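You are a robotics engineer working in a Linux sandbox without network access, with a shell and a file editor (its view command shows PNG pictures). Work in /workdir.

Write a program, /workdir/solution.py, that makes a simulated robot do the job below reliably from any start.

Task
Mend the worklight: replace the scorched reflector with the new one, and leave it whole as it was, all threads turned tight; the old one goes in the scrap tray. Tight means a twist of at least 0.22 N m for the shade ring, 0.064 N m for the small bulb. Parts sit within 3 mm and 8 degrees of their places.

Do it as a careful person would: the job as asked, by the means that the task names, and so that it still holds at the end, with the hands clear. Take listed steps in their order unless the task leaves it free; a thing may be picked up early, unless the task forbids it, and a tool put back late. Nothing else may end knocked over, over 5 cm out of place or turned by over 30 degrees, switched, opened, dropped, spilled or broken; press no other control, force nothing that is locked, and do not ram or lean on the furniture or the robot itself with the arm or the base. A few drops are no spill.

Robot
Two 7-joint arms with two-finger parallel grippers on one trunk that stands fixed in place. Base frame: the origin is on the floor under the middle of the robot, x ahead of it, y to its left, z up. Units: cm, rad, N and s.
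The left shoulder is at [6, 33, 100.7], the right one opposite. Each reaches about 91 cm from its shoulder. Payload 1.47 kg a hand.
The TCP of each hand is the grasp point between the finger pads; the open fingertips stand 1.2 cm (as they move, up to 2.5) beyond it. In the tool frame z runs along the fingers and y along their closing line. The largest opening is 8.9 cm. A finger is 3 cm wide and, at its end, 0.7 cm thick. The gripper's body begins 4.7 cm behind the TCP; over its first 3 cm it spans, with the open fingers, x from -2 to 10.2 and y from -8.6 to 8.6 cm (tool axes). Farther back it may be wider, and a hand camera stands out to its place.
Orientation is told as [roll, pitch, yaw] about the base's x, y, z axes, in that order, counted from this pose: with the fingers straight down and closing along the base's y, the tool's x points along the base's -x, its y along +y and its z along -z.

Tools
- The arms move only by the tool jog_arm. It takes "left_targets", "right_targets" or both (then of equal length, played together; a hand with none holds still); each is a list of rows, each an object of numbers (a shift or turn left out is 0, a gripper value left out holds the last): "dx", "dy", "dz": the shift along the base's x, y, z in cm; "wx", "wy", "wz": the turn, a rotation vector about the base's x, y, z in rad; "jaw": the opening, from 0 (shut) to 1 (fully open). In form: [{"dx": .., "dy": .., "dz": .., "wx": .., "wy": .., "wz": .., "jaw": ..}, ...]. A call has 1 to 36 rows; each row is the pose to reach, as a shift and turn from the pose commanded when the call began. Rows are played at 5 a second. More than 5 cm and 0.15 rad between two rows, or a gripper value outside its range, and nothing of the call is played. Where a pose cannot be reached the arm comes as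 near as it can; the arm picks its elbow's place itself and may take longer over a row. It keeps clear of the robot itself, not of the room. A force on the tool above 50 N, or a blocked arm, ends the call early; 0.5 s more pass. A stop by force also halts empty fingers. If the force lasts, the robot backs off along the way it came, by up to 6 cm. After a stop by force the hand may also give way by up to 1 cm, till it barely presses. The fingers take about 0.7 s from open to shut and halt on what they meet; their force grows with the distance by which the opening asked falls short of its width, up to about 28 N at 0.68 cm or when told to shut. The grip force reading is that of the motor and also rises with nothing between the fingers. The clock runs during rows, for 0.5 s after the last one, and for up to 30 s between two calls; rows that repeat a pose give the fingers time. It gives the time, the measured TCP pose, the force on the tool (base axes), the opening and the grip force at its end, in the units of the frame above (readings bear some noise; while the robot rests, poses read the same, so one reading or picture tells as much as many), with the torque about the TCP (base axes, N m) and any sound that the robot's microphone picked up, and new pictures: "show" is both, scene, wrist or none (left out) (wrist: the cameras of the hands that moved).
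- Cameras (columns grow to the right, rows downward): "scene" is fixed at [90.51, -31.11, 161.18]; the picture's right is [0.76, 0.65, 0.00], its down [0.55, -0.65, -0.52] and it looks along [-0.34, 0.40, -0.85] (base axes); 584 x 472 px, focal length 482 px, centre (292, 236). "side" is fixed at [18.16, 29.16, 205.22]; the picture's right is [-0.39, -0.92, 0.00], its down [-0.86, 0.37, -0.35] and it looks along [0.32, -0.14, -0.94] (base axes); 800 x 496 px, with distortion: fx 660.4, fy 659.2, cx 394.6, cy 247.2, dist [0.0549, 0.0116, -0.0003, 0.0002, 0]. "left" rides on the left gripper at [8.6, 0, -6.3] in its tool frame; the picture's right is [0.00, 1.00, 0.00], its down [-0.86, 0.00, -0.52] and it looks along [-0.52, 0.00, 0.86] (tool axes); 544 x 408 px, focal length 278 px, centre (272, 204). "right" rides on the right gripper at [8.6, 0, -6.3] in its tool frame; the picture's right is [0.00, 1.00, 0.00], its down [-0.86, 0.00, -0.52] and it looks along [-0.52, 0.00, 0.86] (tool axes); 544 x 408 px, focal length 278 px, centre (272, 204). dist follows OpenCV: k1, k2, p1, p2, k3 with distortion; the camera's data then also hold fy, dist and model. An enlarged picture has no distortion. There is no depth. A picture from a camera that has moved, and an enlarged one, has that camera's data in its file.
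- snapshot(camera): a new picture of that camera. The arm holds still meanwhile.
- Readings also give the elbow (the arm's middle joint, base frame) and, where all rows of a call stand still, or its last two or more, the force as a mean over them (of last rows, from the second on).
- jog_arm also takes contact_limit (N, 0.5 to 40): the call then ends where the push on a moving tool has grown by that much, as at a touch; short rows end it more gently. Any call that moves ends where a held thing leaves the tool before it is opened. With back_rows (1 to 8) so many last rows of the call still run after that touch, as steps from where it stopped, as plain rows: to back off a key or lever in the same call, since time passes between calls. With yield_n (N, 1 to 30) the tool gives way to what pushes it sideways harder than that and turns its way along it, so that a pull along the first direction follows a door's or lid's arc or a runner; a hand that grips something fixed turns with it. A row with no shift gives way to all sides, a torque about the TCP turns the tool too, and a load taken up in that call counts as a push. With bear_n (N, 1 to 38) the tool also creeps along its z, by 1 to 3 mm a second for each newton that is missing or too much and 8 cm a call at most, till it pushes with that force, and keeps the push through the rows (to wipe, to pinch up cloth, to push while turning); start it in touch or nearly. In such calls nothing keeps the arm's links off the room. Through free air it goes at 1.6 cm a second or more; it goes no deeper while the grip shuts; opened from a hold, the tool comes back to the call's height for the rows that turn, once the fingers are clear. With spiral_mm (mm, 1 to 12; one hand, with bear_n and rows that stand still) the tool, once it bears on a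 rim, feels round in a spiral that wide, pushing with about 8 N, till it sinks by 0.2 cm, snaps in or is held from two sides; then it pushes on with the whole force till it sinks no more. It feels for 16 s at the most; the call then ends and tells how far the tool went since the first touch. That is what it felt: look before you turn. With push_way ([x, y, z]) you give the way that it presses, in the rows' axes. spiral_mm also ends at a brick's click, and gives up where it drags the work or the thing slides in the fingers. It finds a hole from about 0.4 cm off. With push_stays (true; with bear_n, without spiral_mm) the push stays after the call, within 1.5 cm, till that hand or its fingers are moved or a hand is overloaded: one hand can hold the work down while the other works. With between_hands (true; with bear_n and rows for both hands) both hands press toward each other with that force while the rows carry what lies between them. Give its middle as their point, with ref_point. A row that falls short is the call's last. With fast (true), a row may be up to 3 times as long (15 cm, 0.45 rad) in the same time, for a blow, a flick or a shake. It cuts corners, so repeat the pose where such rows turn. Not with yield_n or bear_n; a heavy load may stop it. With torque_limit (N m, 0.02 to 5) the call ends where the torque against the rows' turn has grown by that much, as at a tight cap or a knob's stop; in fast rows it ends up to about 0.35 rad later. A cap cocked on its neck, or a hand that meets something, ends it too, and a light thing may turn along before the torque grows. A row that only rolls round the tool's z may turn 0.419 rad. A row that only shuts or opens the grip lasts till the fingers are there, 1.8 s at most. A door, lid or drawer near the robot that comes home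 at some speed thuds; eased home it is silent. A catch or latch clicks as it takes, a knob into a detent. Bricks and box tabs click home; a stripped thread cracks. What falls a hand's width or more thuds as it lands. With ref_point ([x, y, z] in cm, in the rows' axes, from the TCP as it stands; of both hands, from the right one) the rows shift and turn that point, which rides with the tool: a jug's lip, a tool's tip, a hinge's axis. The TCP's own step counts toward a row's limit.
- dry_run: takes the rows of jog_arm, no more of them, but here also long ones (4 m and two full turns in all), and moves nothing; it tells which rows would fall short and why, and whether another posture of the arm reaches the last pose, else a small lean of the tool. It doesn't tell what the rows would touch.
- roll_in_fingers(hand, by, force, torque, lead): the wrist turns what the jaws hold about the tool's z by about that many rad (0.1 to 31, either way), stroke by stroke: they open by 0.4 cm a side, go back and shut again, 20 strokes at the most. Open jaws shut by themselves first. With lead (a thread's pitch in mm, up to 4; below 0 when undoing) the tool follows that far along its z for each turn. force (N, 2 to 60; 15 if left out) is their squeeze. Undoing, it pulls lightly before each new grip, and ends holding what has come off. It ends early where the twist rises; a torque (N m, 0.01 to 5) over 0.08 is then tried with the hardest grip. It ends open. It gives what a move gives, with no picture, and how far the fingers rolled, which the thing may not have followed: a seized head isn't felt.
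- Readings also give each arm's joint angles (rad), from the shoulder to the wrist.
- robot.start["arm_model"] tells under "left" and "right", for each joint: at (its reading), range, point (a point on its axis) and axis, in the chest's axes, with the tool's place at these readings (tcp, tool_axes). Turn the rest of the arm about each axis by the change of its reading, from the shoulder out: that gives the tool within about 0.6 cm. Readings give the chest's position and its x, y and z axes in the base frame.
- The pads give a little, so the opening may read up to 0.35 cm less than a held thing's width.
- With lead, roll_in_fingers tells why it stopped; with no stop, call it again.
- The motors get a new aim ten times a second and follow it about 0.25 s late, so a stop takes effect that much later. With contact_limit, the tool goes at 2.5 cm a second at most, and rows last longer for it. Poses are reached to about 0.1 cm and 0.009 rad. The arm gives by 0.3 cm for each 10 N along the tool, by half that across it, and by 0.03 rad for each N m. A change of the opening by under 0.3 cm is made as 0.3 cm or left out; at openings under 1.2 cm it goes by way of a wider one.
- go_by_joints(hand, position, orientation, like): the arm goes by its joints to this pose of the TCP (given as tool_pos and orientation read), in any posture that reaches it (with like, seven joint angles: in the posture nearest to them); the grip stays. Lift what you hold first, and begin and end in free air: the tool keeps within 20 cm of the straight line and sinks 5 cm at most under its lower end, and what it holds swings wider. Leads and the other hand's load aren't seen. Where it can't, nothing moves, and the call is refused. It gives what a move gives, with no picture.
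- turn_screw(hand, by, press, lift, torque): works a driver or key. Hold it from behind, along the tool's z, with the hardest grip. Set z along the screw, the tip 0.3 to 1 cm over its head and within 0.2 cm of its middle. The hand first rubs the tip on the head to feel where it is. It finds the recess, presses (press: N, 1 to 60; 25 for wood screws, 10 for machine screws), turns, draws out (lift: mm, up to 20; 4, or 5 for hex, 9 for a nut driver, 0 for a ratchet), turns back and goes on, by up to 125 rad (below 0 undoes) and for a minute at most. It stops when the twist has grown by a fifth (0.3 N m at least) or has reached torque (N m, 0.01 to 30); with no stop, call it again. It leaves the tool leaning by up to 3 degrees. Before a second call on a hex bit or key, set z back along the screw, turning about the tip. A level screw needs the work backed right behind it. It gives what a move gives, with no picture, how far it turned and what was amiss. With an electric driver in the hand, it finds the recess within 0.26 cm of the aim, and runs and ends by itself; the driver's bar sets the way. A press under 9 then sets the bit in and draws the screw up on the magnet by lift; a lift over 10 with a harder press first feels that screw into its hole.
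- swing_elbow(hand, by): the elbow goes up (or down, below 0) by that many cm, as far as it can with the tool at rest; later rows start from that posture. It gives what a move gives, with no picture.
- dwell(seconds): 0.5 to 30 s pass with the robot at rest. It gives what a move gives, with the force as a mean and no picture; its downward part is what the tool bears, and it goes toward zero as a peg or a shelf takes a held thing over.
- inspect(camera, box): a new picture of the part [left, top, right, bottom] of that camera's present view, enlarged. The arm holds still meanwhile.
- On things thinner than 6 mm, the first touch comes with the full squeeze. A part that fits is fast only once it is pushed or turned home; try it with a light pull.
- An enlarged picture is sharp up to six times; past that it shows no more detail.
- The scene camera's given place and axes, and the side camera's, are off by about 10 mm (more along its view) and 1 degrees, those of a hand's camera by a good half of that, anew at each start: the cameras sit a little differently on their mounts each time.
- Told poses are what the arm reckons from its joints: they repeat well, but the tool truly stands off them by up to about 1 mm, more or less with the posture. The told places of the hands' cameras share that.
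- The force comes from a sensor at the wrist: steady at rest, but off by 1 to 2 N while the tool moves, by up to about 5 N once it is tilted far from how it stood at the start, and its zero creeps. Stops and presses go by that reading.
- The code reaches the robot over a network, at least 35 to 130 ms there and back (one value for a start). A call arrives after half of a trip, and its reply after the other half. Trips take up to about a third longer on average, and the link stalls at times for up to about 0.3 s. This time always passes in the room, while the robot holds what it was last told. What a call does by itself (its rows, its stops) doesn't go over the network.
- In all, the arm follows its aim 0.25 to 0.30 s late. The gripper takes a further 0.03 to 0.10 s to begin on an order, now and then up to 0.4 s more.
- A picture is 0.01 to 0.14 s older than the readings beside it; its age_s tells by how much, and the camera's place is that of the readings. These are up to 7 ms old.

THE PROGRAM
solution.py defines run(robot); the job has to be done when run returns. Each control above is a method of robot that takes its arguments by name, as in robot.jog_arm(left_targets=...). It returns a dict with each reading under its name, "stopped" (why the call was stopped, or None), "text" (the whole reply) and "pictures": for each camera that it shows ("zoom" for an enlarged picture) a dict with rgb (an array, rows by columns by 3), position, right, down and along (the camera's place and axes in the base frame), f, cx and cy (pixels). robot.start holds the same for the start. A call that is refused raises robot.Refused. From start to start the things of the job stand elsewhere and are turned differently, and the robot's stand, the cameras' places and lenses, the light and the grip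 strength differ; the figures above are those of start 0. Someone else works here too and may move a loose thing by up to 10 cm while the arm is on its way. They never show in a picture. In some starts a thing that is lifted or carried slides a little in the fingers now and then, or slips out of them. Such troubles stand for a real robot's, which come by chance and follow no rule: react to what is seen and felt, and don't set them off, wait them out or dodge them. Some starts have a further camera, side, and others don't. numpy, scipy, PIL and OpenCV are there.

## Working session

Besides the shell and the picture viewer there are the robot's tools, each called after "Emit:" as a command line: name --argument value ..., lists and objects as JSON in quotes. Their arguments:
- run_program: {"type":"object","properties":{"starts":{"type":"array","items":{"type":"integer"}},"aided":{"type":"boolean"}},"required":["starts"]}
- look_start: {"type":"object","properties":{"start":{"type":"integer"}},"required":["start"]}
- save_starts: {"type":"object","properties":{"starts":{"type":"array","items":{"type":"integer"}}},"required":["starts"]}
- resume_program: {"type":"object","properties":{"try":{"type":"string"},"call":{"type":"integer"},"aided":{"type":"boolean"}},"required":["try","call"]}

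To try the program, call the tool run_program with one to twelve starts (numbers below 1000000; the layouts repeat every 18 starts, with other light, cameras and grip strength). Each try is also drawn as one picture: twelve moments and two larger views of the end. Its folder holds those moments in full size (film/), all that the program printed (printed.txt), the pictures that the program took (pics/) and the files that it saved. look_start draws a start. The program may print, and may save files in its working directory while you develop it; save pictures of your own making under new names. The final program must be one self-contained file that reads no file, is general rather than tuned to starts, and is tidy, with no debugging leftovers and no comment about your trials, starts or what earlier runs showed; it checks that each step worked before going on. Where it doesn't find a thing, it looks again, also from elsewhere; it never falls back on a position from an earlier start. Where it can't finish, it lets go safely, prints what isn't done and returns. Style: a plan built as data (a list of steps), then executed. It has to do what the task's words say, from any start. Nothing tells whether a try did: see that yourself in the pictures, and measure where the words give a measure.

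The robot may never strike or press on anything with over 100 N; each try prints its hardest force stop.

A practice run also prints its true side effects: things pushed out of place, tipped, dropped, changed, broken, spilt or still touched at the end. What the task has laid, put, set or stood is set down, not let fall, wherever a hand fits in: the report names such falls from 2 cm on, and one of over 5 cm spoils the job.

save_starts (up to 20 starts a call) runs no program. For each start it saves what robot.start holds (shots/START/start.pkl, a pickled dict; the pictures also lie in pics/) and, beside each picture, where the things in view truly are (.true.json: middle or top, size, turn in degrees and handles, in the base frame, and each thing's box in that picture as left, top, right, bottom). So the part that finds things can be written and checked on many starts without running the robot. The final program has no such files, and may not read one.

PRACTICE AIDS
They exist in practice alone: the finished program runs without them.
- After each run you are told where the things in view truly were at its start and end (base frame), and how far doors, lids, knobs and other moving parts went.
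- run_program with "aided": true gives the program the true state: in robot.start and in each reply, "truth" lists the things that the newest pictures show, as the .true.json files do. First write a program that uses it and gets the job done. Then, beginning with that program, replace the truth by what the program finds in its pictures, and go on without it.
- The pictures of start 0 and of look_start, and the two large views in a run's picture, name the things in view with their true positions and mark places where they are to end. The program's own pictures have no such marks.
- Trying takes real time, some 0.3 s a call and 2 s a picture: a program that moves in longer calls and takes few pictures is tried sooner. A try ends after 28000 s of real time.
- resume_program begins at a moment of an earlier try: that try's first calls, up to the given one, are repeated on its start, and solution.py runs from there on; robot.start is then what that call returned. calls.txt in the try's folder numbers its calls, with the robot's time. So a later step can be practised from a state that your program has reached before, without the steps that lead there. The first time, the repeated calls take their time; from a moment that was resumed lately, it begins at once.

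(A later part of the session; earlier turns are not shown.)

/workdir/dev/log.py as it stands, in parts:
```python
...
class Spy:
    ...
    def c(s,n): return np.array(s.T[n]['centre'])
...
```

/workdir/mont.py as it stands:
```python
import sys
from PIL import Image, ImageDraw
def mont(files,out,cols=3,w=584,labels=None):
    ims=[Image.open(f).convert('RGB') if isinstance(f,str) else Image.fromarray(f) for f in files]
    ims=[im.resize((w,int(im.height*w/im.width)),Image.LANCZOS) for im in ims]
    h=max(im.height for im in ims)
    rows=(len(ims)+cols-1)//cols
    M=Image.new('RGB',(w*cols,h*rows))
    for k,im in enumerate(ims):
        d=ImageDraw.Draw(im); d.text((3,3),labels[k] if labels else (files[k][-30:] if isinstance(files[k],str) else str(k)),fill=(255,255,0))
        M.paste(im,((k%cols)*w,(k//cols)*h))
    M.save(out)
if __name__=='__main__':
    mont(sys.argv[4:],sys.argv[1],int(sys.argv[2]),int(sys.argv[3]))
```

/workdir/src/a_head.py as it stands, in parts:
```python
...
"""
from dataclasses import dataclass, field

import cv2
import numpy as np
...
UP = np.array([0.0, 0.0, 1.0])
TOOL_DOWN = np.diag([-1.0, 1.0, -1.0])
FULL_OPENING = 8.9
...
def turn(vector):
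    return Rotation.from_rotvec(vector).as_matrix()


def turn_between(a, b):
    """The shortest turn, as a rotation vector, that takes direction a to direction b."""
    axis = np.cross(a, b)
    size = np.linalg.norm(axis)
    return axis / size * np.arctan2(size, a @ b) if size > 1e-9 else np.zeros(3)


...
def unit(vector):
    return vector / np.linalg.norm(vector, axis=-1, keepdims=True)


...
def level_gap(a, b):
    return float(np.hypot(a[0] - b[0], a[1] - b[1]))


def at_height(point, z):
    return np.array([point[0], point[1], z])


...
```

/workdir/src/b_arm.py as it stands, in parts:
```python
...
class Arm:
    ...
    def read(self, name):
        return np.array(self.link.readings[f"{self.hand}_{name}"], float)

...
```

```bash
cd /workdir && cat > src/c_view.py <<'E'
# ---------------------------------------------------------------- pictures

class View:
    """A picture from a hand's camera, together with the pose that the hand had."""

    def __init__(self, picture, arm):
        self.arm, self.tool_pos, self.tool_rot, self.opening = arm, arm.pos, arm.rot, arm.width
        self.rgb = np.asarray(picture["rgb"], np.float32)
        self.told_eye = np.array(picture["position"], float)
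        self.told_axes = np.array([picture["right"], picture["down"], picture["along"]], float)
        self.focal = np.array([picture["f"], picture.get("fy", picture["f"])], float)
        self.centre = np.array([picture["cx"], picture["cy"]], float)

    @property
    def eye(self):
        return self.told_eye + self.tool_rot @ self.arm.mount[:3]

    @property
    def axes(self):
        return self.told_axes @ turn(self.tool_rot @ self.arm.mount[3:]).T

    def project(self, points):
        local = (points - self.eye) @ self.axes.T
        return local[..., :2] / np.maximum(local[..., 2:], 1e-3) * self.focal + self.centre - 0.5

    def sample(self, pixels, image=None):
        pixels = np.clip(pixels, -1e4, 1e4).astype(np.float32)
        image = self.rgb if image is None else image
        return cv2.remap(image, pixels[..., 0], pixels[..., 1], cv2.INTER_LINEAR, borderMode=cv2.BORDER_REPLICATE)

    def shows(self, points):
        """Which of the points lie in the picture, and not behind the fingers."""
        pixels = self.project(points)
        inside = ((pixels > 4) & (pixels < np.array(self.rgb.shape[1::-1]) - 5)).all(-1)
        return inside
E
cat > dev/off.py <<'E'
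"""offline helpers: load the source parts and logged pictures"""
import pickle,glob,sys,os
sys.path.insert(0,'/workdir')
from mont import mont
for _f in sorted(glob.glob('/workdir/src/*.py')): exec(compile(open(_f).read(),_f,'exec'))
np.set_printoptions(precision=3,suppress=True,linewidth=160)
class FArm:
    def __init__(s,h): s.hand=h; s.mount=np.zeros(6); s.side=1 if h=='left' else -1
def load(run):
    arms={h:FArm(h) for h in('left','right')}; out=[]
    for e in pickle.load(open(f'/workdir/runs/{run}/log.pkl','rb')):
        h=e.get('hand') or e['cam']; a=arms[h]; r=e['read']
        a.pos=np.array(r[h+'_tool_pos']); a.rot=Rotation.from_euler('xyz',r[h+'_orientation']).as_matrix()@TOOL_DOWN; a.width=r[h+'_grip_width']
        p=dict(e['pic']); p['rgb']=cv2.imdecode(p['rgb'],1)
        v=View(p,a); v.tag=e['tag']; v.truth=e['truth']; v.n=e['n']; v.pic=p; out.append(v)
    return out,arms
def u8(a): return np.clip(a,0,255).astype(np.uint8)
E
cat > dev/t1.py <<'E'
exec(open('/workdir/dev/off.py').read())
ims=[]
for run in ['018_start18','018_start23','018_start28','018_start32']:
    V,arms=load(run)
    ims+=[u8(v.rgb) for v in [V[1],V[0],V[2],V[3]]]
print({k:v for k,v in V[0].pic.items() if k!='rgb'})
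mont(ims,'/workdir/v/a.png',4,480)
E
python3 dev/t1.py
```

```text
{'position': array([ 51.2 ,  12.96, 123.92]), 'right': array([ 0.002, -1.   , -0.004]), 'down': array([-1.   , -0.002,  0.002]), 'along': array([-0.002,  0.004, -1.   ]), 'f': 277.8, 'cx': 272.0, 'cy': 204.0, 'age_s': 0.077}
```

View /workdir/v/a.png

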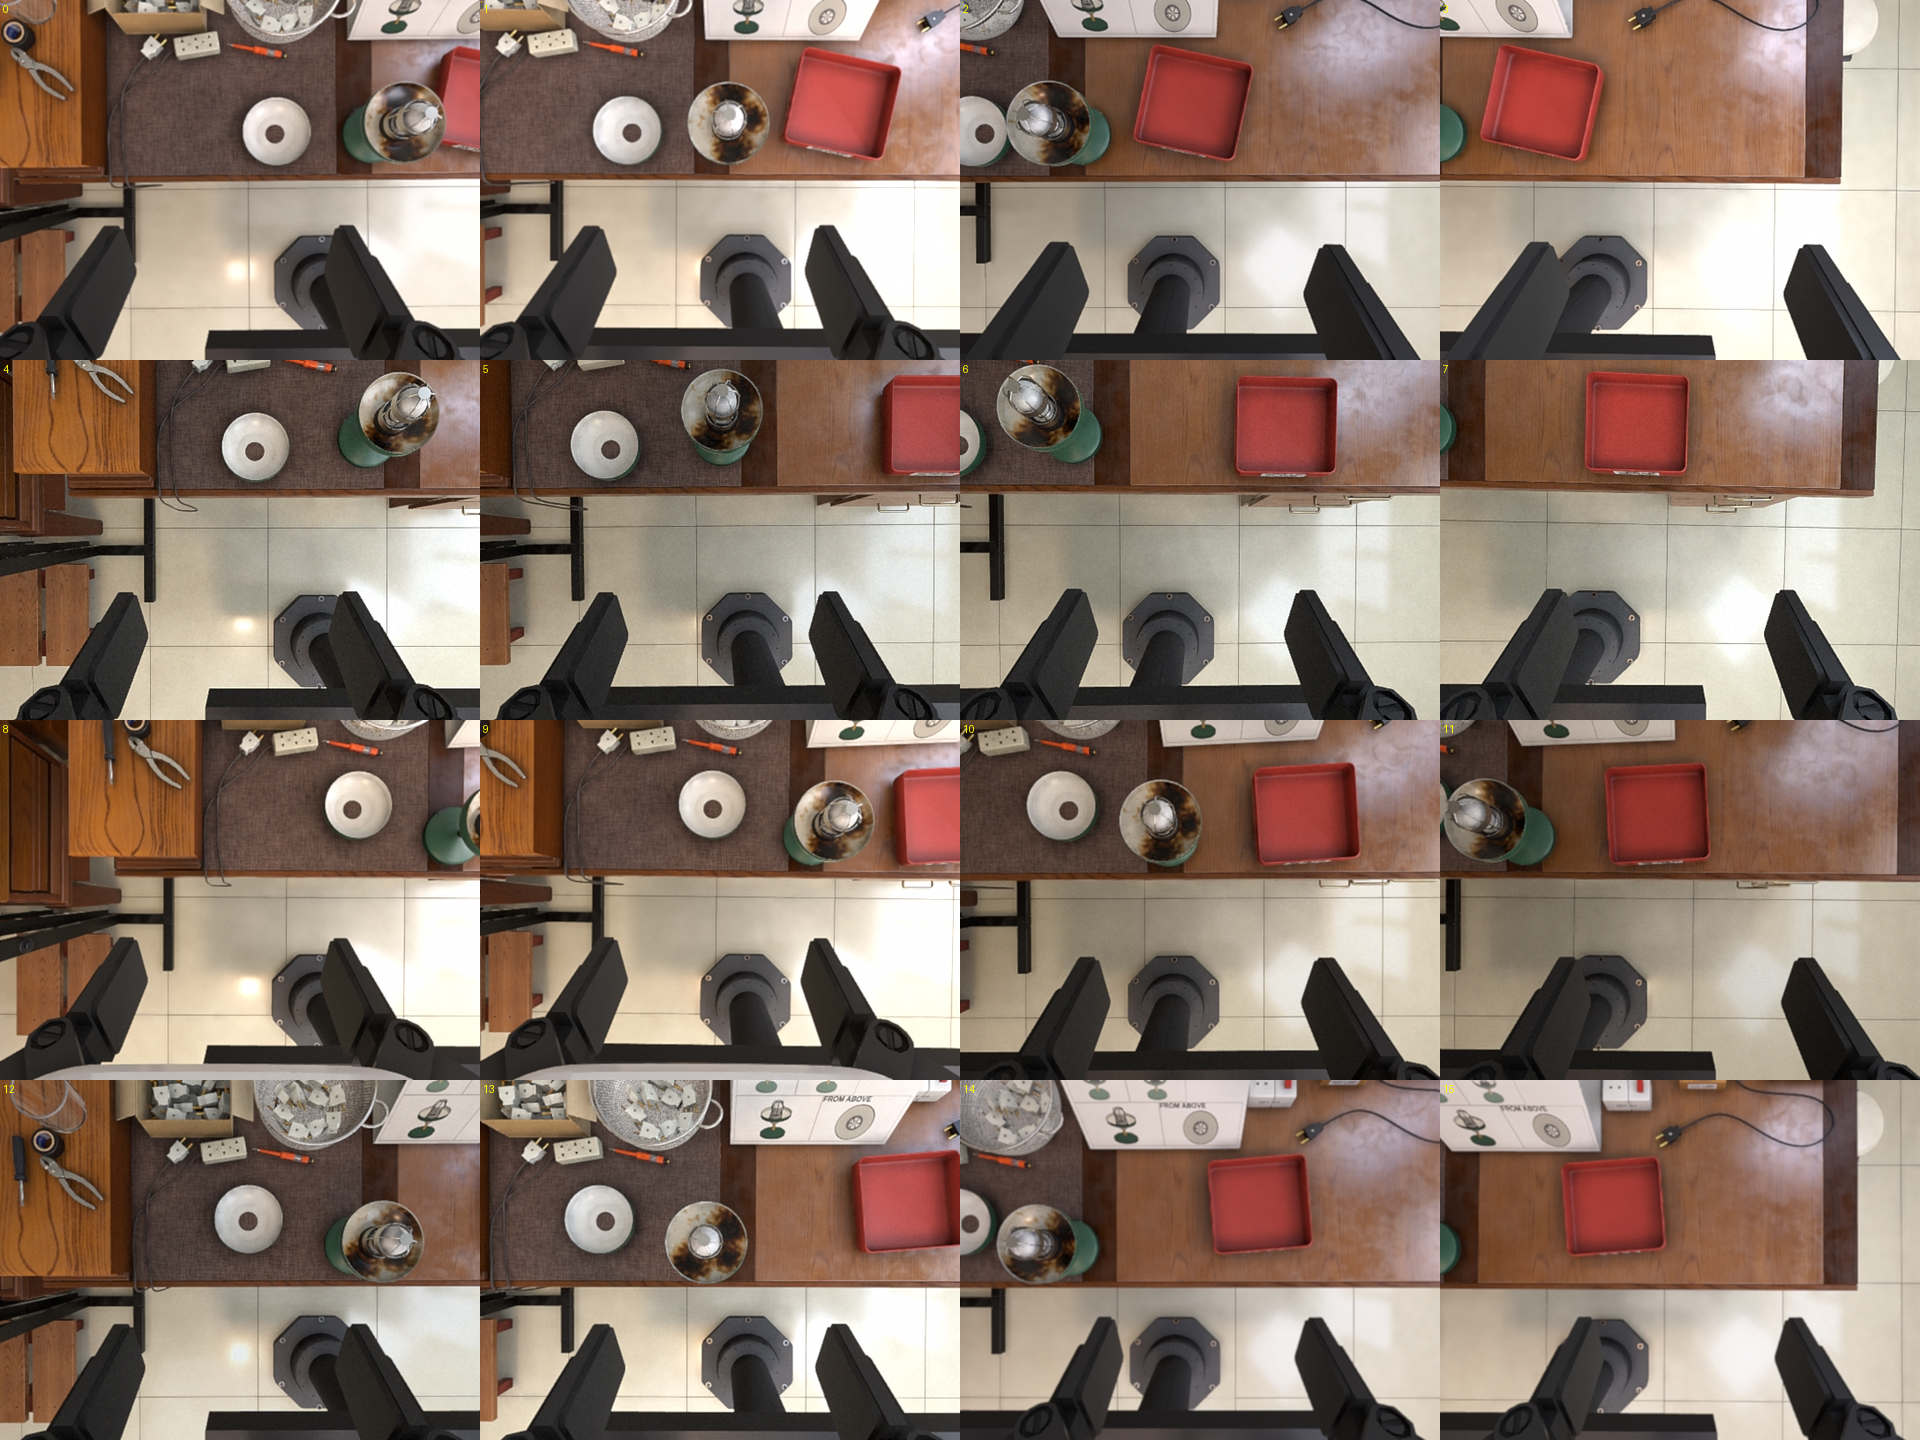

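```bash
cd /workdir && cat > dev/t1.py <<'E'
exec(open('/workdir/dev/off.py').read())
ims=[]
for run in ['018_start18','018_start32']:
    V,arms=load(run)
    ims+=[u8(v.rgb[40:340,120:424]) for v in [V[4],V[5],V[8]]]
mont(ims,'/workdir/v/a.png',3,600)
E
python3 dev/t1.py; cat dev/lib0.py | head -80; ls runs/00[3-9]*/pics/*zoom* runs/01[0-6]*/pics/*zoom* 2>/dev/null | wc -l
```

```text
import numpy as np, time
from scipy.spatial.transform import Rotation as Rot
R0=np.diag([-1.,1,-1])
np.set_printoptions(precision=3,suppress=True)
def rpy(r=0,p=0,y=0): return Rot.from_euler('xyz',[r,p,y]).as_matrix()@R0
def rz(a): return Rot.from_rotvec([0,0,a]).as_matrix()
class B:
    def __init__(s,robot):
        s.r=robot; s.last=robot.start; s.T={}; s.take(robot.start)
    def take(s,r,say=False):
        if 'left_tool_pos' in r: s.last=r
        for t in r.get('truth') or []:
            if 'centre' in t: s.T[t['name']]=t
        if say: print('   ',r['text'].replace('\n',' | '))
        return r
    def pos(s,h): return np.array(s.last[h+'_tool_pos'])
    def rot(s,h): return rpy(*s.last[h+'_orientation'])
    def c(s,n): return np.array(s.T[n]['centre'])
    def st(s,h,tag=''):
        r=s.last
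        extra=[l for l in r['text'].split('\n') if not l.startswith(('left_','right_','chest','clock')) and 'joints allow' not in l]
        print(tag,h,'t',r['clock'],'p',r[h+'_tool_pos'],'o',r[h+'_orientation'],'F',r[h+'_wrist_force'],'T',r[h+'_wrist_torque'],'w',r[h+'_grip_width'],r[h+'_gripper_force'],'j7',r[h+'_joint angles'][6],(r['stopped'] or '')[:70],[e for e in extra if 'stopped in row' not in e] or '')
    def rows(s,h,p=None,R=None,jaw=None,step=3.,astep=.13,hold=0,d=None):
        dp=np.array(d,float) if d is not None else np.zeros(3) if p is None else np.array(p)-s.pos(h)
        w=np.zeros(3) if R is None else Rot.from_matrix(R@s.rot(h).T).as_rotvec()
        n=int(max(1,np.ceil(np.linalg.norm(dp)/step),np.ceil(np.linalg.norm(w)/astep)))
        out=[]
        for k in list(range(1,n+1))+[n]*hold:
            row=dict(zip(['dx','dy','dz','wx','wy','wz'],map(float,np.r_[dp,w]*k/n)))
            if jaw is not None: row['jaw']=float(jaw)
            out.append(row)
        return out
    def go(s,h,p=None,R=None,jaw=None,step=3.,astep=.13,hold=0,d=None,tag='go',**kw):
        r=s.take(s.r.jog_arm(**{h+'_targets':s.rows(h,p,R,jaw,step,astep,hold,d)},**kw))
        s.st(h,tag); return r
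    def call(s,name,h,**kw):
        r=s.take(getattr(s.r,name)(**kw)); s.st(h,name); return r
    def zoom(s,cam,pt,half,pic=None):
        pic=pic or s.campic(cam)
        d=np.array(pt)-pic['position']; z=d@pic['along']
        u=pic['cx']+pic['f']*(d@pic['right'])/z; v=pic['cy']+pic['f']*(d@pic['down'])/z; h=half*pic['f']/z
        W,H=(544,408) if cam in('left','right') else pic['rgb'].shape[1::-1]
        u=np.clip(u,h*1.33,W-h*1.33); v=np.clip(v,h,H-h)
        return s.take(s.r.inspect(camera=cam,box=[max(0,int(u-h*1.33)),max(0,int(v-h)),min(W,int(u+h*1.33)),min(H,int(v+h))]))
    def campic(s,cam):
        if cam in('scene','side'): return s.r.snapshot(camera=cam)['pictures'][cam]
        R=s.rot(cam)
        return dict(position=s.pos(cam)+R@[8.6,0,-6.3],right=R@[0,1,0],down=R@[-.857,0,-.516],along=R@[-.516,0,.857],f=277.8,cx=272,cy=204)
    def tr(s,*names):
        for n in names or [k for k in s.T if k.split()[-1] in('worklight','reflector','ring','bulb','guard')]: print('      ',n,s.T[n]['centre'],s.T[n].get('yaw'),s.T[n].get('tilt'),s.T[n]['foot_top_z'])
34
```

View /workdir/v/a.png

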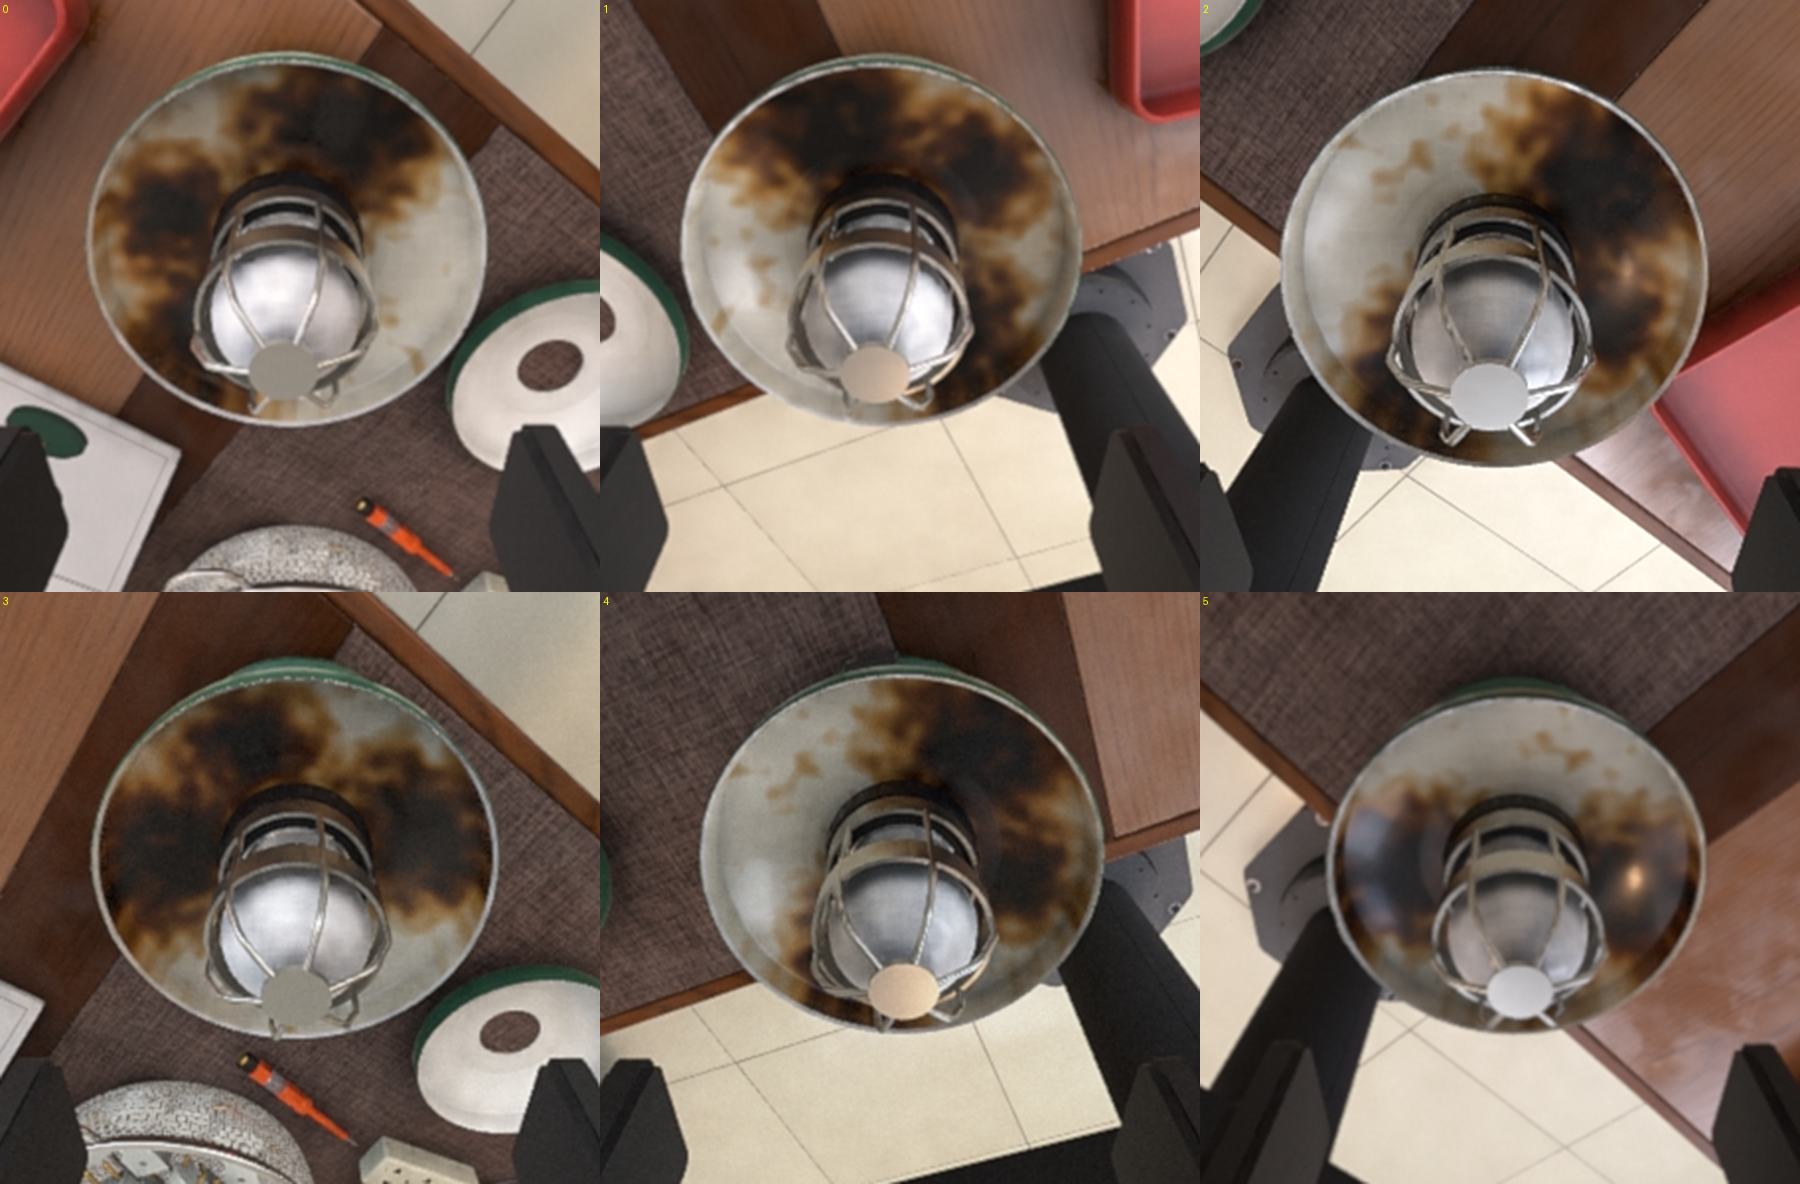

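```bash
cd /workdir && cat > dev/t2.py <<'E'
exec(open('/workdir/dev/off.py').read())
import time
XS,YS=np.arange(30,95,.25),np.arange(-65,65,.25)
def ortho(v,z,step=1):
    X,Y=np.meshgrid(XS[::step],YS[::step],indexing='ij'); P=np.stack([X,Y,np.full_like(X,z)],-1)
    px=v.project(P)
    ok=v.shows(P)&(px[...,1]<250)
    return v.sample(px),ok
def sweep(V):
    sc=[]; zs=np.arange(55,95,.5)
    for z in zs:
        O=[]
        for v in V:
            o,ok=ortho(v,z,2); g=np.log(o.mean(-1)+10); g=cv2.GaussianBlur(g,(0,0),1)-cv2.GaussianBlur(g,(0,0),3)
            O.append((np.tanh(g/.05),ok))
        s=[]
        for a,b in((0,1),(2,3)):
            m=O[a][1]&O[b][1]; A,B=O[a][0][m],O[b][0][m]
            s.append(A@B/np.sqrt((A@A)*(B@B)))
        sc.append(s)
    sc=np.array(sc); return zs[sc.argmax(0)],sc.max(0),zs[sc.sum(1).argmax()],np.median(sc,0)
ims=[]
for run in sorted(glob.glob('runs/018*')):
    V,arms=load(run[5:]); t=time.time()
    print(run,sweep(V[:4]),time.time()-t)
    O=[ortho(v,72) for v in V[:4]]
    X,Y=np.meshgrid(XS,YS,indexing='ij')
    d=np.array([np.abs(Y-v.eye[1])+1e3*~o[1] for v,o in zip(V,O)]).argmin(0)
    M=np.choose(d[...,None],[o[0]*o[1][...,None] for o in O])
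    ims.append(u8(M[::-1,::-1]))
mont(ims,'v/a.png',2,900)
E
python3 dev/t2.py
```

```text
runs/018_start18 (array([73. , 73.5]), array([0.546, 0.679], dtype=float32), np.float64(73.5), array([0.188, 0.362], dtype=float32)) 1.5685498714447021
runs/018_start19 (array([72.5, 73. ]), array([0.603, 0.519], dtype=float32), np.float64(72.5), array([0.189, 0.296], dtype=float32)) 1.3404595851898193
runs/018_start21 (array([73.5, 73.5]), array([0.547, 0.65 ], dtype=float32), np.float64(73.5), array([0.2  , 0.384], dtype=float32)) 1.3387818336486816
runs/018_start23 (array([71.5, 72.5]), array([0.422, 0.65 ], dtype=float32), np.float64(72.5), array([0.181, 0.28 ], dtype=float32)) 1.3664600849151611
runs/018_start27 (array([73. , 72.5]), array([0.571, 0.584], dtype=float32), np.float64(73.0), array([0.205, 0.273], dtype=float32)) 1.3354668617248535
runs/018_start28 (array([72., 74.]), array([0.555, 0.523], dtype=float32), np.float64(72.5), array([0.18 , 0.275], dtype=float32)) 1.3753714561462402
runs/018_start32 (array([73., 70.]), array([0.493, 0.743], dtype=float32), np.float64(72.0), array([0.164, 0.298], dtype=float32)) 1.3056647777557373
runs/018_start35 (array([73. , 74.5]), array([0.411, 0.616], dtype=float32), np.float64(74.0), array([0.068, 0.141], dtype=float32)) 1.3650829792022705
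```

View /workdir/v/a.png

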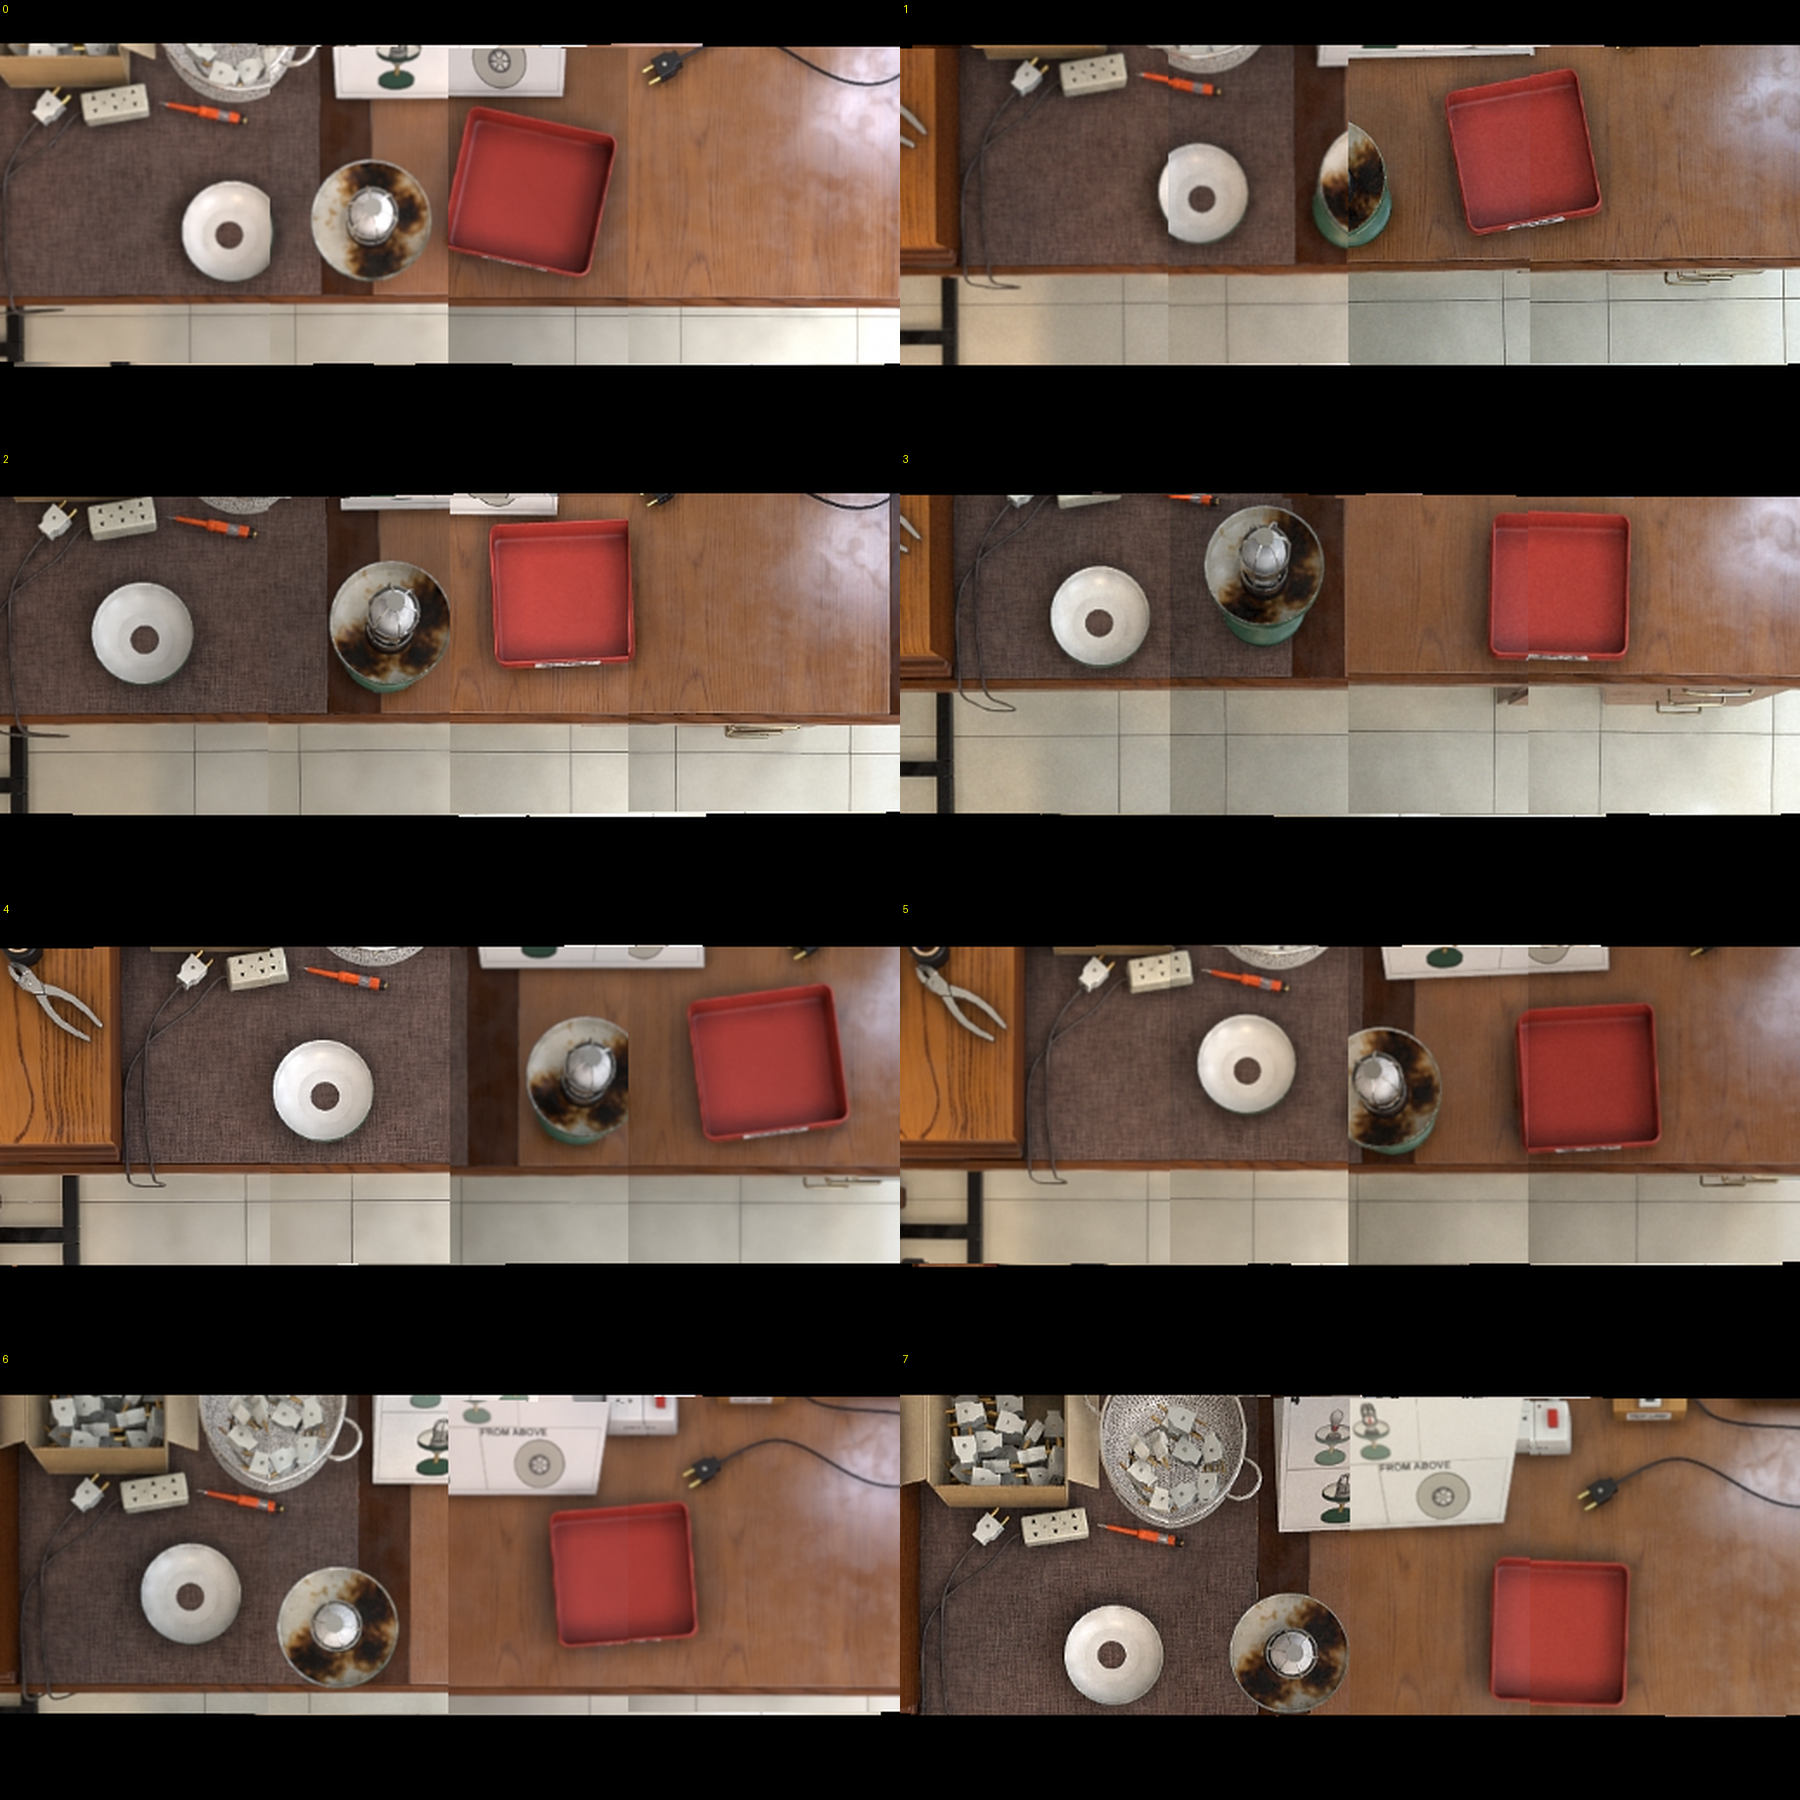

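```bash
cd /workdir && cat > src/c_view.py <<'E'
# ---------------------------------------------------------------- pictures

class View:
    """A picture from a hand's camera, together with the pose that the hand had."""

    def __init__(self, picture, arm):
        self.arm, self.tool_pos, self.tool_rot, self.opening = arm, arm.pos, arm.rot, arm.width
        self.rgb = np.asarray(picture["rgb"], np.float32)
        self.size = np.array(self.rgb.shape[1::-1])
        self.told_eye = np.array(picture["position"], float)
        self.told_axes = np.array([picture["right"], picture["down"], picture["along"]], float)
        self.focal = float(picture["f"])
        self.centre = np.array([picture["cx"], picture["cy"]], float)

    @property
    def eye(self):
        return self.told_eye + self.tool_rot @ self.arm.mount[:3]

    @property
    def axes(self):
        return self.told_axes @ turn(self.tool_rot @ self.arm.mount[3:]).T

    @cached_property
    def tones(self):
        """The picture without its grain, on a scale that is fair to dark things."""
        return np.log(cv2.GaussianBlur(self.rgb, (0, 0), 0.7 * np.sqrt(self.focal / 278)) + 25)

    def project(self, points):
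        local = (points - self.eye) @ self.axes.T
        return local[..., :2] / np.maximum(local[..., 2:], 1e-3) * self.focal + self.centre - 0.5

    def scale(self, point):
        """Pixels to the centimetre at this point."""
        return self.focal / max((point - self.eye) @ self.axes[2], 1.0)

    def shows(self, points):
        """Which of the points lie in the picture, and not behind the fingers."""
        pixels = self.project(points)
        seen = ((pixels > 3) & (pixels < self.size - 4)).all(-1)
        eye, local = (self.eye - self.tool_pos) @ self.tool_rot, (points - self.tool_pos) @ self.tool_rot
        tip = fingertip(self.opening) + 0.15
        for x in (1.6, 0.0, -1.6):
            share = (eye[0] - x) / np.maximum(eye[0] - local[..., :1], 1e-3)
            _, y, z = np.moveaxis(eye + share * (local - eye), -1, 0)
            depth = np.abs(y) - self.opening / 2
            seen &= ~((share[..., 0] < 1) & (z < tip) & (depth > -0.15) & (depth < 1.0 + 0.4 * (tip - z)))
        return seen


def sample(image, pixels):
    pixels = np.clip(pixels, -1e4, 1e4).astype(np.float32)
    return cv2.remap(image, pixels[..., 0], pixels[..., 1], cv2.INTER_LINEAR, borderMode=cv2.BORDER_REPLICATE)


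E
cat > src/d_fit.py <<'E'
# ---------------------------------------------------------------- round things and their edges

@dataclass
class Shape:
    """A round part. Circles are (radius, height, contrast): 1 if lighter inside, -1 if darker, else 0."""
    section: list
    circles: list
    globe: tuple = None

    CELL = 0.05

    @cached_property
    def radius(self):
        return max(r for r, _ in self.section)

    @cached_property
    def height(self):
        return max(z for _, z in self.section)

    @cached_property
    def solid(self):
        cells = np.zeros((int(self.height / self.CELL) + 3, int(self.radius / self.CELL) + 3), np.uint8)
        return cv2.fillPoly(cells, [np.rint(np.array(self.section) / self.CELL).astype(np.int32) + (0, 1)], 1)


@dataclass
class Thing:
    name: str
    shape: Shape
    foot: np.ndarray = field(default_factory=lambda: np.zeros(3))
    axis: np.ndarray = field(default_factory=UP.copy)

    def at(self, height):
        return self.foot + height * self.axis

    @property
    def frame(self):
        return turn(turn_between(UP, self.axis))

    def hides(self, points, eye):
        """Which of the points are hidden from the eye by this thing."""
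        rays = points[:, None] + np.arange(0.3, 14, 0.08)[:, None] * unit(eye - points)[:, None]
        local = (rays - self.foot) @ self.frame
        cells = np.stack([np.hypot(local[..., 0], local[..., 1]), local[..., 2] + Shape.CELL], -1) / Shape.CELL
        return sample(self.shape.solid, np.rint(cells)).any(1)

    def outline(self, view, blockers=()):
        """The edges that the view should show of this thing."""
        rings = [(self.at(z), self.frame, r, contrast) for r, z, contrast in self.shape.circles]
        if self.shape.globe:
            r, z, contrast = self.shape.globe
            sight = view.eye - self.at(z)
            part = r * r / (sight @ sight)
            rings.append((self.at(z) + part * sight, turn(turn_between(UP, sight)), r * np.sqrt(1 - part), contrast))
        pieces = []
        for middle, frame, r, contrast in rings:
            angles = np.linspace(0, 2 * np.pi, int(30 + 12 * r), endpoint=False)
            points = middle + r * np.stack([np.cos(angles), np.sin(angles)], -1) @ frame[:, :2].T
            pixels = view.project(points)
            normals = unit(np.roll(pixels, 1, 0) - np.roll(pixels, -1, 0))[:, ::-1] * (1, -1)
            normals *= np.sign(np.sum(normals * (pixels - pixels.mean(0))))
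            pieces.append((points, normals, np.full(len(points), contrast)))
        points, normals, contrasts = map(np.concatenate, zip(*pieces))
        keep = np.ones(len(points), bool)
        for other in (self, *blockers):
            keep &= ~other.hides(points, view.eye)
        return points[keep], normals[keep], contrasts[keep]


def search(view, things, shifts, blur, blockers=()):
    """How well the outline of the things agrees with the picture's edges, for each shift of them."""
    outlines = [thing.outline(view, [other for other in (*things, *blockers) if other is not thing]) for thing in things]
    points, normals, contrasts = map(np.concatenate, zip(*outlines))
    sigma = max(blur * view.scale(things[0].foot), 0.6)
    tones = cv2.GaussianBlur(view.tones, (0, 0), 0.6 * sigma)
    dx, dy = (cv2.Sobel(tones, cv2.CV_32F, *order, scale=sigma / 8) for order in ((1, 0), (0, 1)))
    energy = (dx * dx + dy * dy).mean(-1) + 0.03 ** 2
    lines = np.dstack([(dx * dx - dy * dy).mean(-1) / energy, 2 * (dx * dy).mean(-1) / energy,
                       dx.mean(-1) / np.sqrt(energy), dy.mean(-1) / np.sqrt(energy)])
    lines = cv2.GaussianBlur(lines, (0, 0), 0.6 * sigma)
    nx, ny = normals.T
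    share = 0.5 * np.abs(contrasts)
    wanted = np.stack([(nx * nx - ny * ny) * (1 - share), 2 * nx * ny * (1 - share),
                       -nx * contrasts * share, -ny * contrasts * share], -1)
    scores = []
    for some in np.array_split(shifts, len(shifts) // 2000 + 1):
        moved = points + some[:, None]
        seen = view.shows(moved)
        agreement = (sample(lines, view.project(moved)) * wanted).sum(-1) * seen
        scores.append(agreement.sum(1) / np.maximum(seen.sum(1), 0.7 * len(points)))
    return np.concatenate(scores)


def level_shifts(span, step):
    steps = np.arange(-span, span + step / 2, step)
    return np.array([(x, y, 0.0) for x in steps for y in steps if np.hypot(x, y) <= span + step / 2])


class Match:
    """The edges of a picture that lie nearest to a thing's outline."""

    def __init__(self, view, thing, reach, blockers):
        self.view, self.thing, self.scale = view, thing, view.scale(thing.at(thing.shape.height))
        points, normals, contrasts = thing.outline(view, blockers)
        seen = view.shows(points)
        points, self.normals, contrasts = points[seen], normals[seen], contrasts[seen, None]
        self.local = (points - thing.foot) @ thing.frame
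        self.pixels, self.strength = view.project(points), np.zeros(len(points))
        if len(points):
            self.find_edges(max(reach * self.scale, 2.0), contrasts)

    def find_edges(self, reach, contrasts):
        grain = np.sqrt(self.view.focal / 278)
        offsets = np.arange(-np.ceil(2 * reach) - 2, np.ceil(2 * reach) + 3) / 2
        across = self.pixels[:, None] + offsets[:, None] * self.normals[:, None]
        along = self.normals[:, None, ::-1] * (grain, -grain)
        profiles = np.mean([sample(self.view.tones, across + k * along) for k in (-1.5, 0, 1.5)], 0)
        slopes = (profiles[:, :-2] - profiles[:, 2:]) * grain
        steep = np.where(contrasts == 0, np.sqrt((slopes ** 2).mean(-1)), np.maximum(contrasts * slopes.mean(-1), 0))
        before, here, after = steep[:, :-2], steep[:, 1:-1], steep[:, 2:]
        strength = here ** 2 / (here ** 2 + 0.04 ** 2) * ((here > before) & (here >= after))
        best = (strength * np.exp(-(offsets[2:-2] / reach) ** 2)).argmax(1)
        before, here, after, self.strength = (a[np.arange(len(a)), best] for a in (before, here, after, strength))
        fine = np.clip((after - before) / np.maximum(2 * here - before - after, 1e-6) / 4, -0.25, 0.25)
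        self.pixels = self.pixels + (offsets[2:-2][best] + fine)[:, None] * self.normals

    def misses(self):
        """How far the outline lies from those edges, in pixels."""
        points = self.thing.foot + self.local @ self.thing.frame.T
        return ((self.view.project(points) - self.pixels) * self.normals).sum(-1)


def fit_edges(sightings, apply, spreads, reaches):
    """Adjust some values until outlines and edges agree; gives the share of each outline that was found.

    A sighting is (view, thing, blockers); apply(values) moves things or cameras; spreads tell how far
    each value is likely to be from zero.
    """
    spreads = np.array(spreads, float)
    values = np.zeros(len(spreads))

    def misses(at):
        apply(at * spreads)
        return np.concatenate([match.misses() for match in matches])

    for reach in reaches:
        matches = [Match(view, thing, reach, blockers) for view, thing, blockers in sightings]
        strength = np.concatenate([match.strength for match in matches])
        noise = np.concatenate([np.full(len(match.strength), 0.5 + 0.03 * match.scale) for match in matches])
        width = np.concatenate([np.full(len(match.strength), max(reach * match.scale, 1.5)) for match in matches])
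        here = misses(values)
        slopes = np.stack([(misses(values + 1e-3 * e) - here) / 1e-3 for e in np.eye(len(values))], -1)
        step = np.zeros(len(values))
        for tightness in (1.0, 0.7, 0.5, 0.35, 0.35):
            weights = strength / noise ** 2 / (1 + ((here + slopes @ step) / (tightness * width)) ** 2) ** 2 / 4
            step = -np.linalg.solve(slopes.T @ (weights[:, None] * slopes) + np.eye(len(values)),
                                    slopes.T @ (weights * here) + values)
        values += step
        apply(values * spreads)
    return [float(np.sum(m.strength * (np.abs(m.misses()) < 0.6 + 0.04 * m.scale)) / max(len(m.strength), 30))
            for m in matches]


E
python3 - <<'E'
s=open('/workdir/src/a_head.py').read()
s=s.replace("from dataclasses import dataclass, field\n","from dataclasses import dataclass, field\nfrom functools import cached_property\n")
s+='''def fingertip(opening):
    """How far the fingertips stand beyond the TCP at this opening."""
    return float(np.interp(opening, [0, 3, 5.7, 6.7, FULL_OPENING], [2.4, 2.35, 2.05, 1.8, 1.2]))


'''
open('/workdir/src/a_head.py','w').write(s)
E
cat >> dev/off.py <<'E'
def draw(v,things,blockers=(),crop=None,mag=2):
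    im=cv2.resize(u8(v.rgb),None,fx=mag,fy=mag,interpolation=cv2.INTER_CUBIC); allp=[]
    for t in things:
        P,N,C=t.outline(v,[o for o in (*things,*blockers) if o is not t]); ok=v.shows(P)
        px=v.project(P); allp.append(px)
        for p,o in zip(px,ok): cv2.circle(im,tuple(np.rint(((p+.5)*mag-.5)*8).astype(int)),8,(0,255,0) if o else (255,0,255),-1,cv2.LINE_AA,3)
    if crop:
        a=np.concatenate(allp); c=(a.min(0)+a.max(0))/2*mag; h=(a.max(0)-a.min(0)).max()/2*mag*crop
        M=np.array([[1,0,h-c[0]],[0,1,h-c[1]]]); im=cv2.warpAffine(im,M,(int(2*h),int(2*h)))
    return im
E
cat > dev/t3.py <<'E'
exec(open('/workdir/dev/off.py').read())
import time
def mk(rr=6.85,rc=.8):
    return Shape([(2.15,0),(3.3,0),(6.85,1.5),(6.85,3),(6.75,3),(6.75,1.55),(3.3,.1),(2.15,.1)],[(rr,3,1)]),Shape([(0,0),(2.3,0),(2.5,5),(.5,7.2),(0,7.2)],[(rc,7.3,0)])
ims=[]
for run in sorted(glob.glob('runs/018*')):
    V,arms=load(run[5:]); t0=time.time()
    T={}
    for v in V: T.update(v.truth)
    L=np.array(T['worklight']['centre']); N=np.array(T['new reflector']['centre'])
    R,G=mk()
    out=[]
    for z,tr in((80.4,L),(72,N)):
        for v in V[:4]:
            th=Thing('r',R,at_height(v.eye,z)+[10,0,0])
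            sh=np.array([(x,y,0) for x in np.arange(-22,22,.5) for y in np.arange(-36,36,.5)])
            sc=search(v,[th],sh,.35); k=sc.argmax(); p=th.foot+sh[k]
            sec=sc[np.linalg.norm(sh-sh[k],axis=1)>3].max()
            out.append(f'{level_gap(p,tr):.1f}/{sc[k]:.2f}/{sec:.2f}')
    print(run,out,round(time.time()-t0,1))
E
python3 dev/t3.py
```

```text
runs/018_start18 ['0.8/0.68/0.53', '30.3/0.53/0.37', '23.8/0.51/0.47', '27.5/0.50/0.33', '0.5/0.96/0.38', '1.1/0.95/0.38', '30.3/0.38/0.37', '89.2/0.38/0.34'] 3.0
runs/018_start19 ['0.4/0.57/0.57', '66.2/0.34/0.32', '0.6/0.55/0.48', '27.9/0.47/0.40', '0.6/0.95/0.41', '0.3/0.95/0.44', '0.8/0.94/0.34', '30.6/0.35/0.31'] 2.8
runs/018_start21 ['21.5/0.54/0.49', '5.6/0.48/0.39', '0.6/0.54/0.49', '30.7/0.47/0.34', '0.6/0.96/0.34', '0.6/0.96/0.34', '62.6/0.40/0.34', '100.6/0.40/0.35'] 2.7
runs/018_start23 ['0.2/0.68/0.49', '0.3/0.43/0.35', '37.8/0.51/0.42', '44.8/0.48/0.39', '0.1/0.91/0.33', '0.3/0.95/0.39', '17.5/0.39/0.37', '100.5/0.41/0.35'] 2.5
runs/018_start27 ['0.1/0.43/0.40', '80.5/0.38/0.37', '0.9/0.65/0.58', '1.0/0.61/0.49', '0.6/0.95/0.36', '0.4/0.93/0.40', '1.2/0.95/0.40', '30.2/0.41/0.40'] 2.6
runs/018_start28 ['0.5/0.57/0.55', '69.0/0.43/0.35', '0.2/0.61/0.54', '29.1/0.51/0.50', '0.5/0.87/0.39', '0.9/0.89/0.42', '0.4/0.96/0.38', '51.2/0.37/0.37'] 2.6
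runs/018_start32 ['0.1/0.75/0.59', '25.7/0.63/0.52', '1.9/0.56/0.53', '43.8/0.47/0.45', '0.2/0.98/0.40', '0.3/0.96/0.45', '27.1/0.41/0.40', '99.8/0.44/0.40'] 2.5
runs/018_start35 ['30.2/0.61/0.58', '28.9/0.48/0.47', '0.5/0.53/0.52', '41.7/0.49/0.46', '0.2/0.89/0.35', '0.5/0.85/0.37', '17.7/0.38/0.37', '100.2/0.50/0.45'] 2.8
```

```bash
cd /workdir && ls runs/00[2-9]*/pics/*zoom*.png runs/01[0-6]*/pics/*zoom*.png | tr '\n' ' '; python3 mont.py v/a.png 6 320 $(ls runs/00[2-9]*/pics/*zoom*.png runs/01[0-6]*/pics/*zoom*.png); python3 -c "
from PIL import Image;import glob
f=sorted(glob.glob('runs/00[2-9]*/pics/*zoom*.png'))[0];print(Image.open(f).size,open(f[:-3]+'json').read())"
```

```text
runs/002_start11/pics/001_zoom.png runs/002_start11/pics/002_zoom.png runs/002_start11/pics/003_zoom.png runs/002_start11/pics/004_zoom.png runs/002_start11/pics/005_zoom.png runs/002_start11/pics/006_zoom.png runs/003_start11/pics/003_zoom.png runs/003_start11/pics/006_zoom.png runs/003_start11/pics/009_zoom.png runs/003_start11/pics/012_zoom.png runs/004_start11/pics/037_zoom.png runs/005_start11/pics/050_zoom.png runs/005_start11/pics/051_zoom.png runs/007_start11/pics/061_zoom.png runs/007_start11/pics/067_zoom.png runs/008_start11/pics/069_zoom.png runs/008_start11/pics/075_zoom.png runs/008_start11/pics/078_zoom.png runs/009_start11/pics/093_zoom.png runs/009_start11/pics/095_zoom.png runs/009_start11/pics/107_zoom.png runs/009_start11/pics/111_zoom.png runs/010_start11/pics/113_zoom.png (584, 472) {"position": [16.2, -67.51, 134.77], "right": [0.8011, -0.5985, 0.0], "down": [-0.3655, -0.4892, -0.7919], "along": [0.474, 0.6344, -0.6106], "f": 1020.2, "cx": 124.6, "cy": 324.1, "age_s": 0.072}
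```

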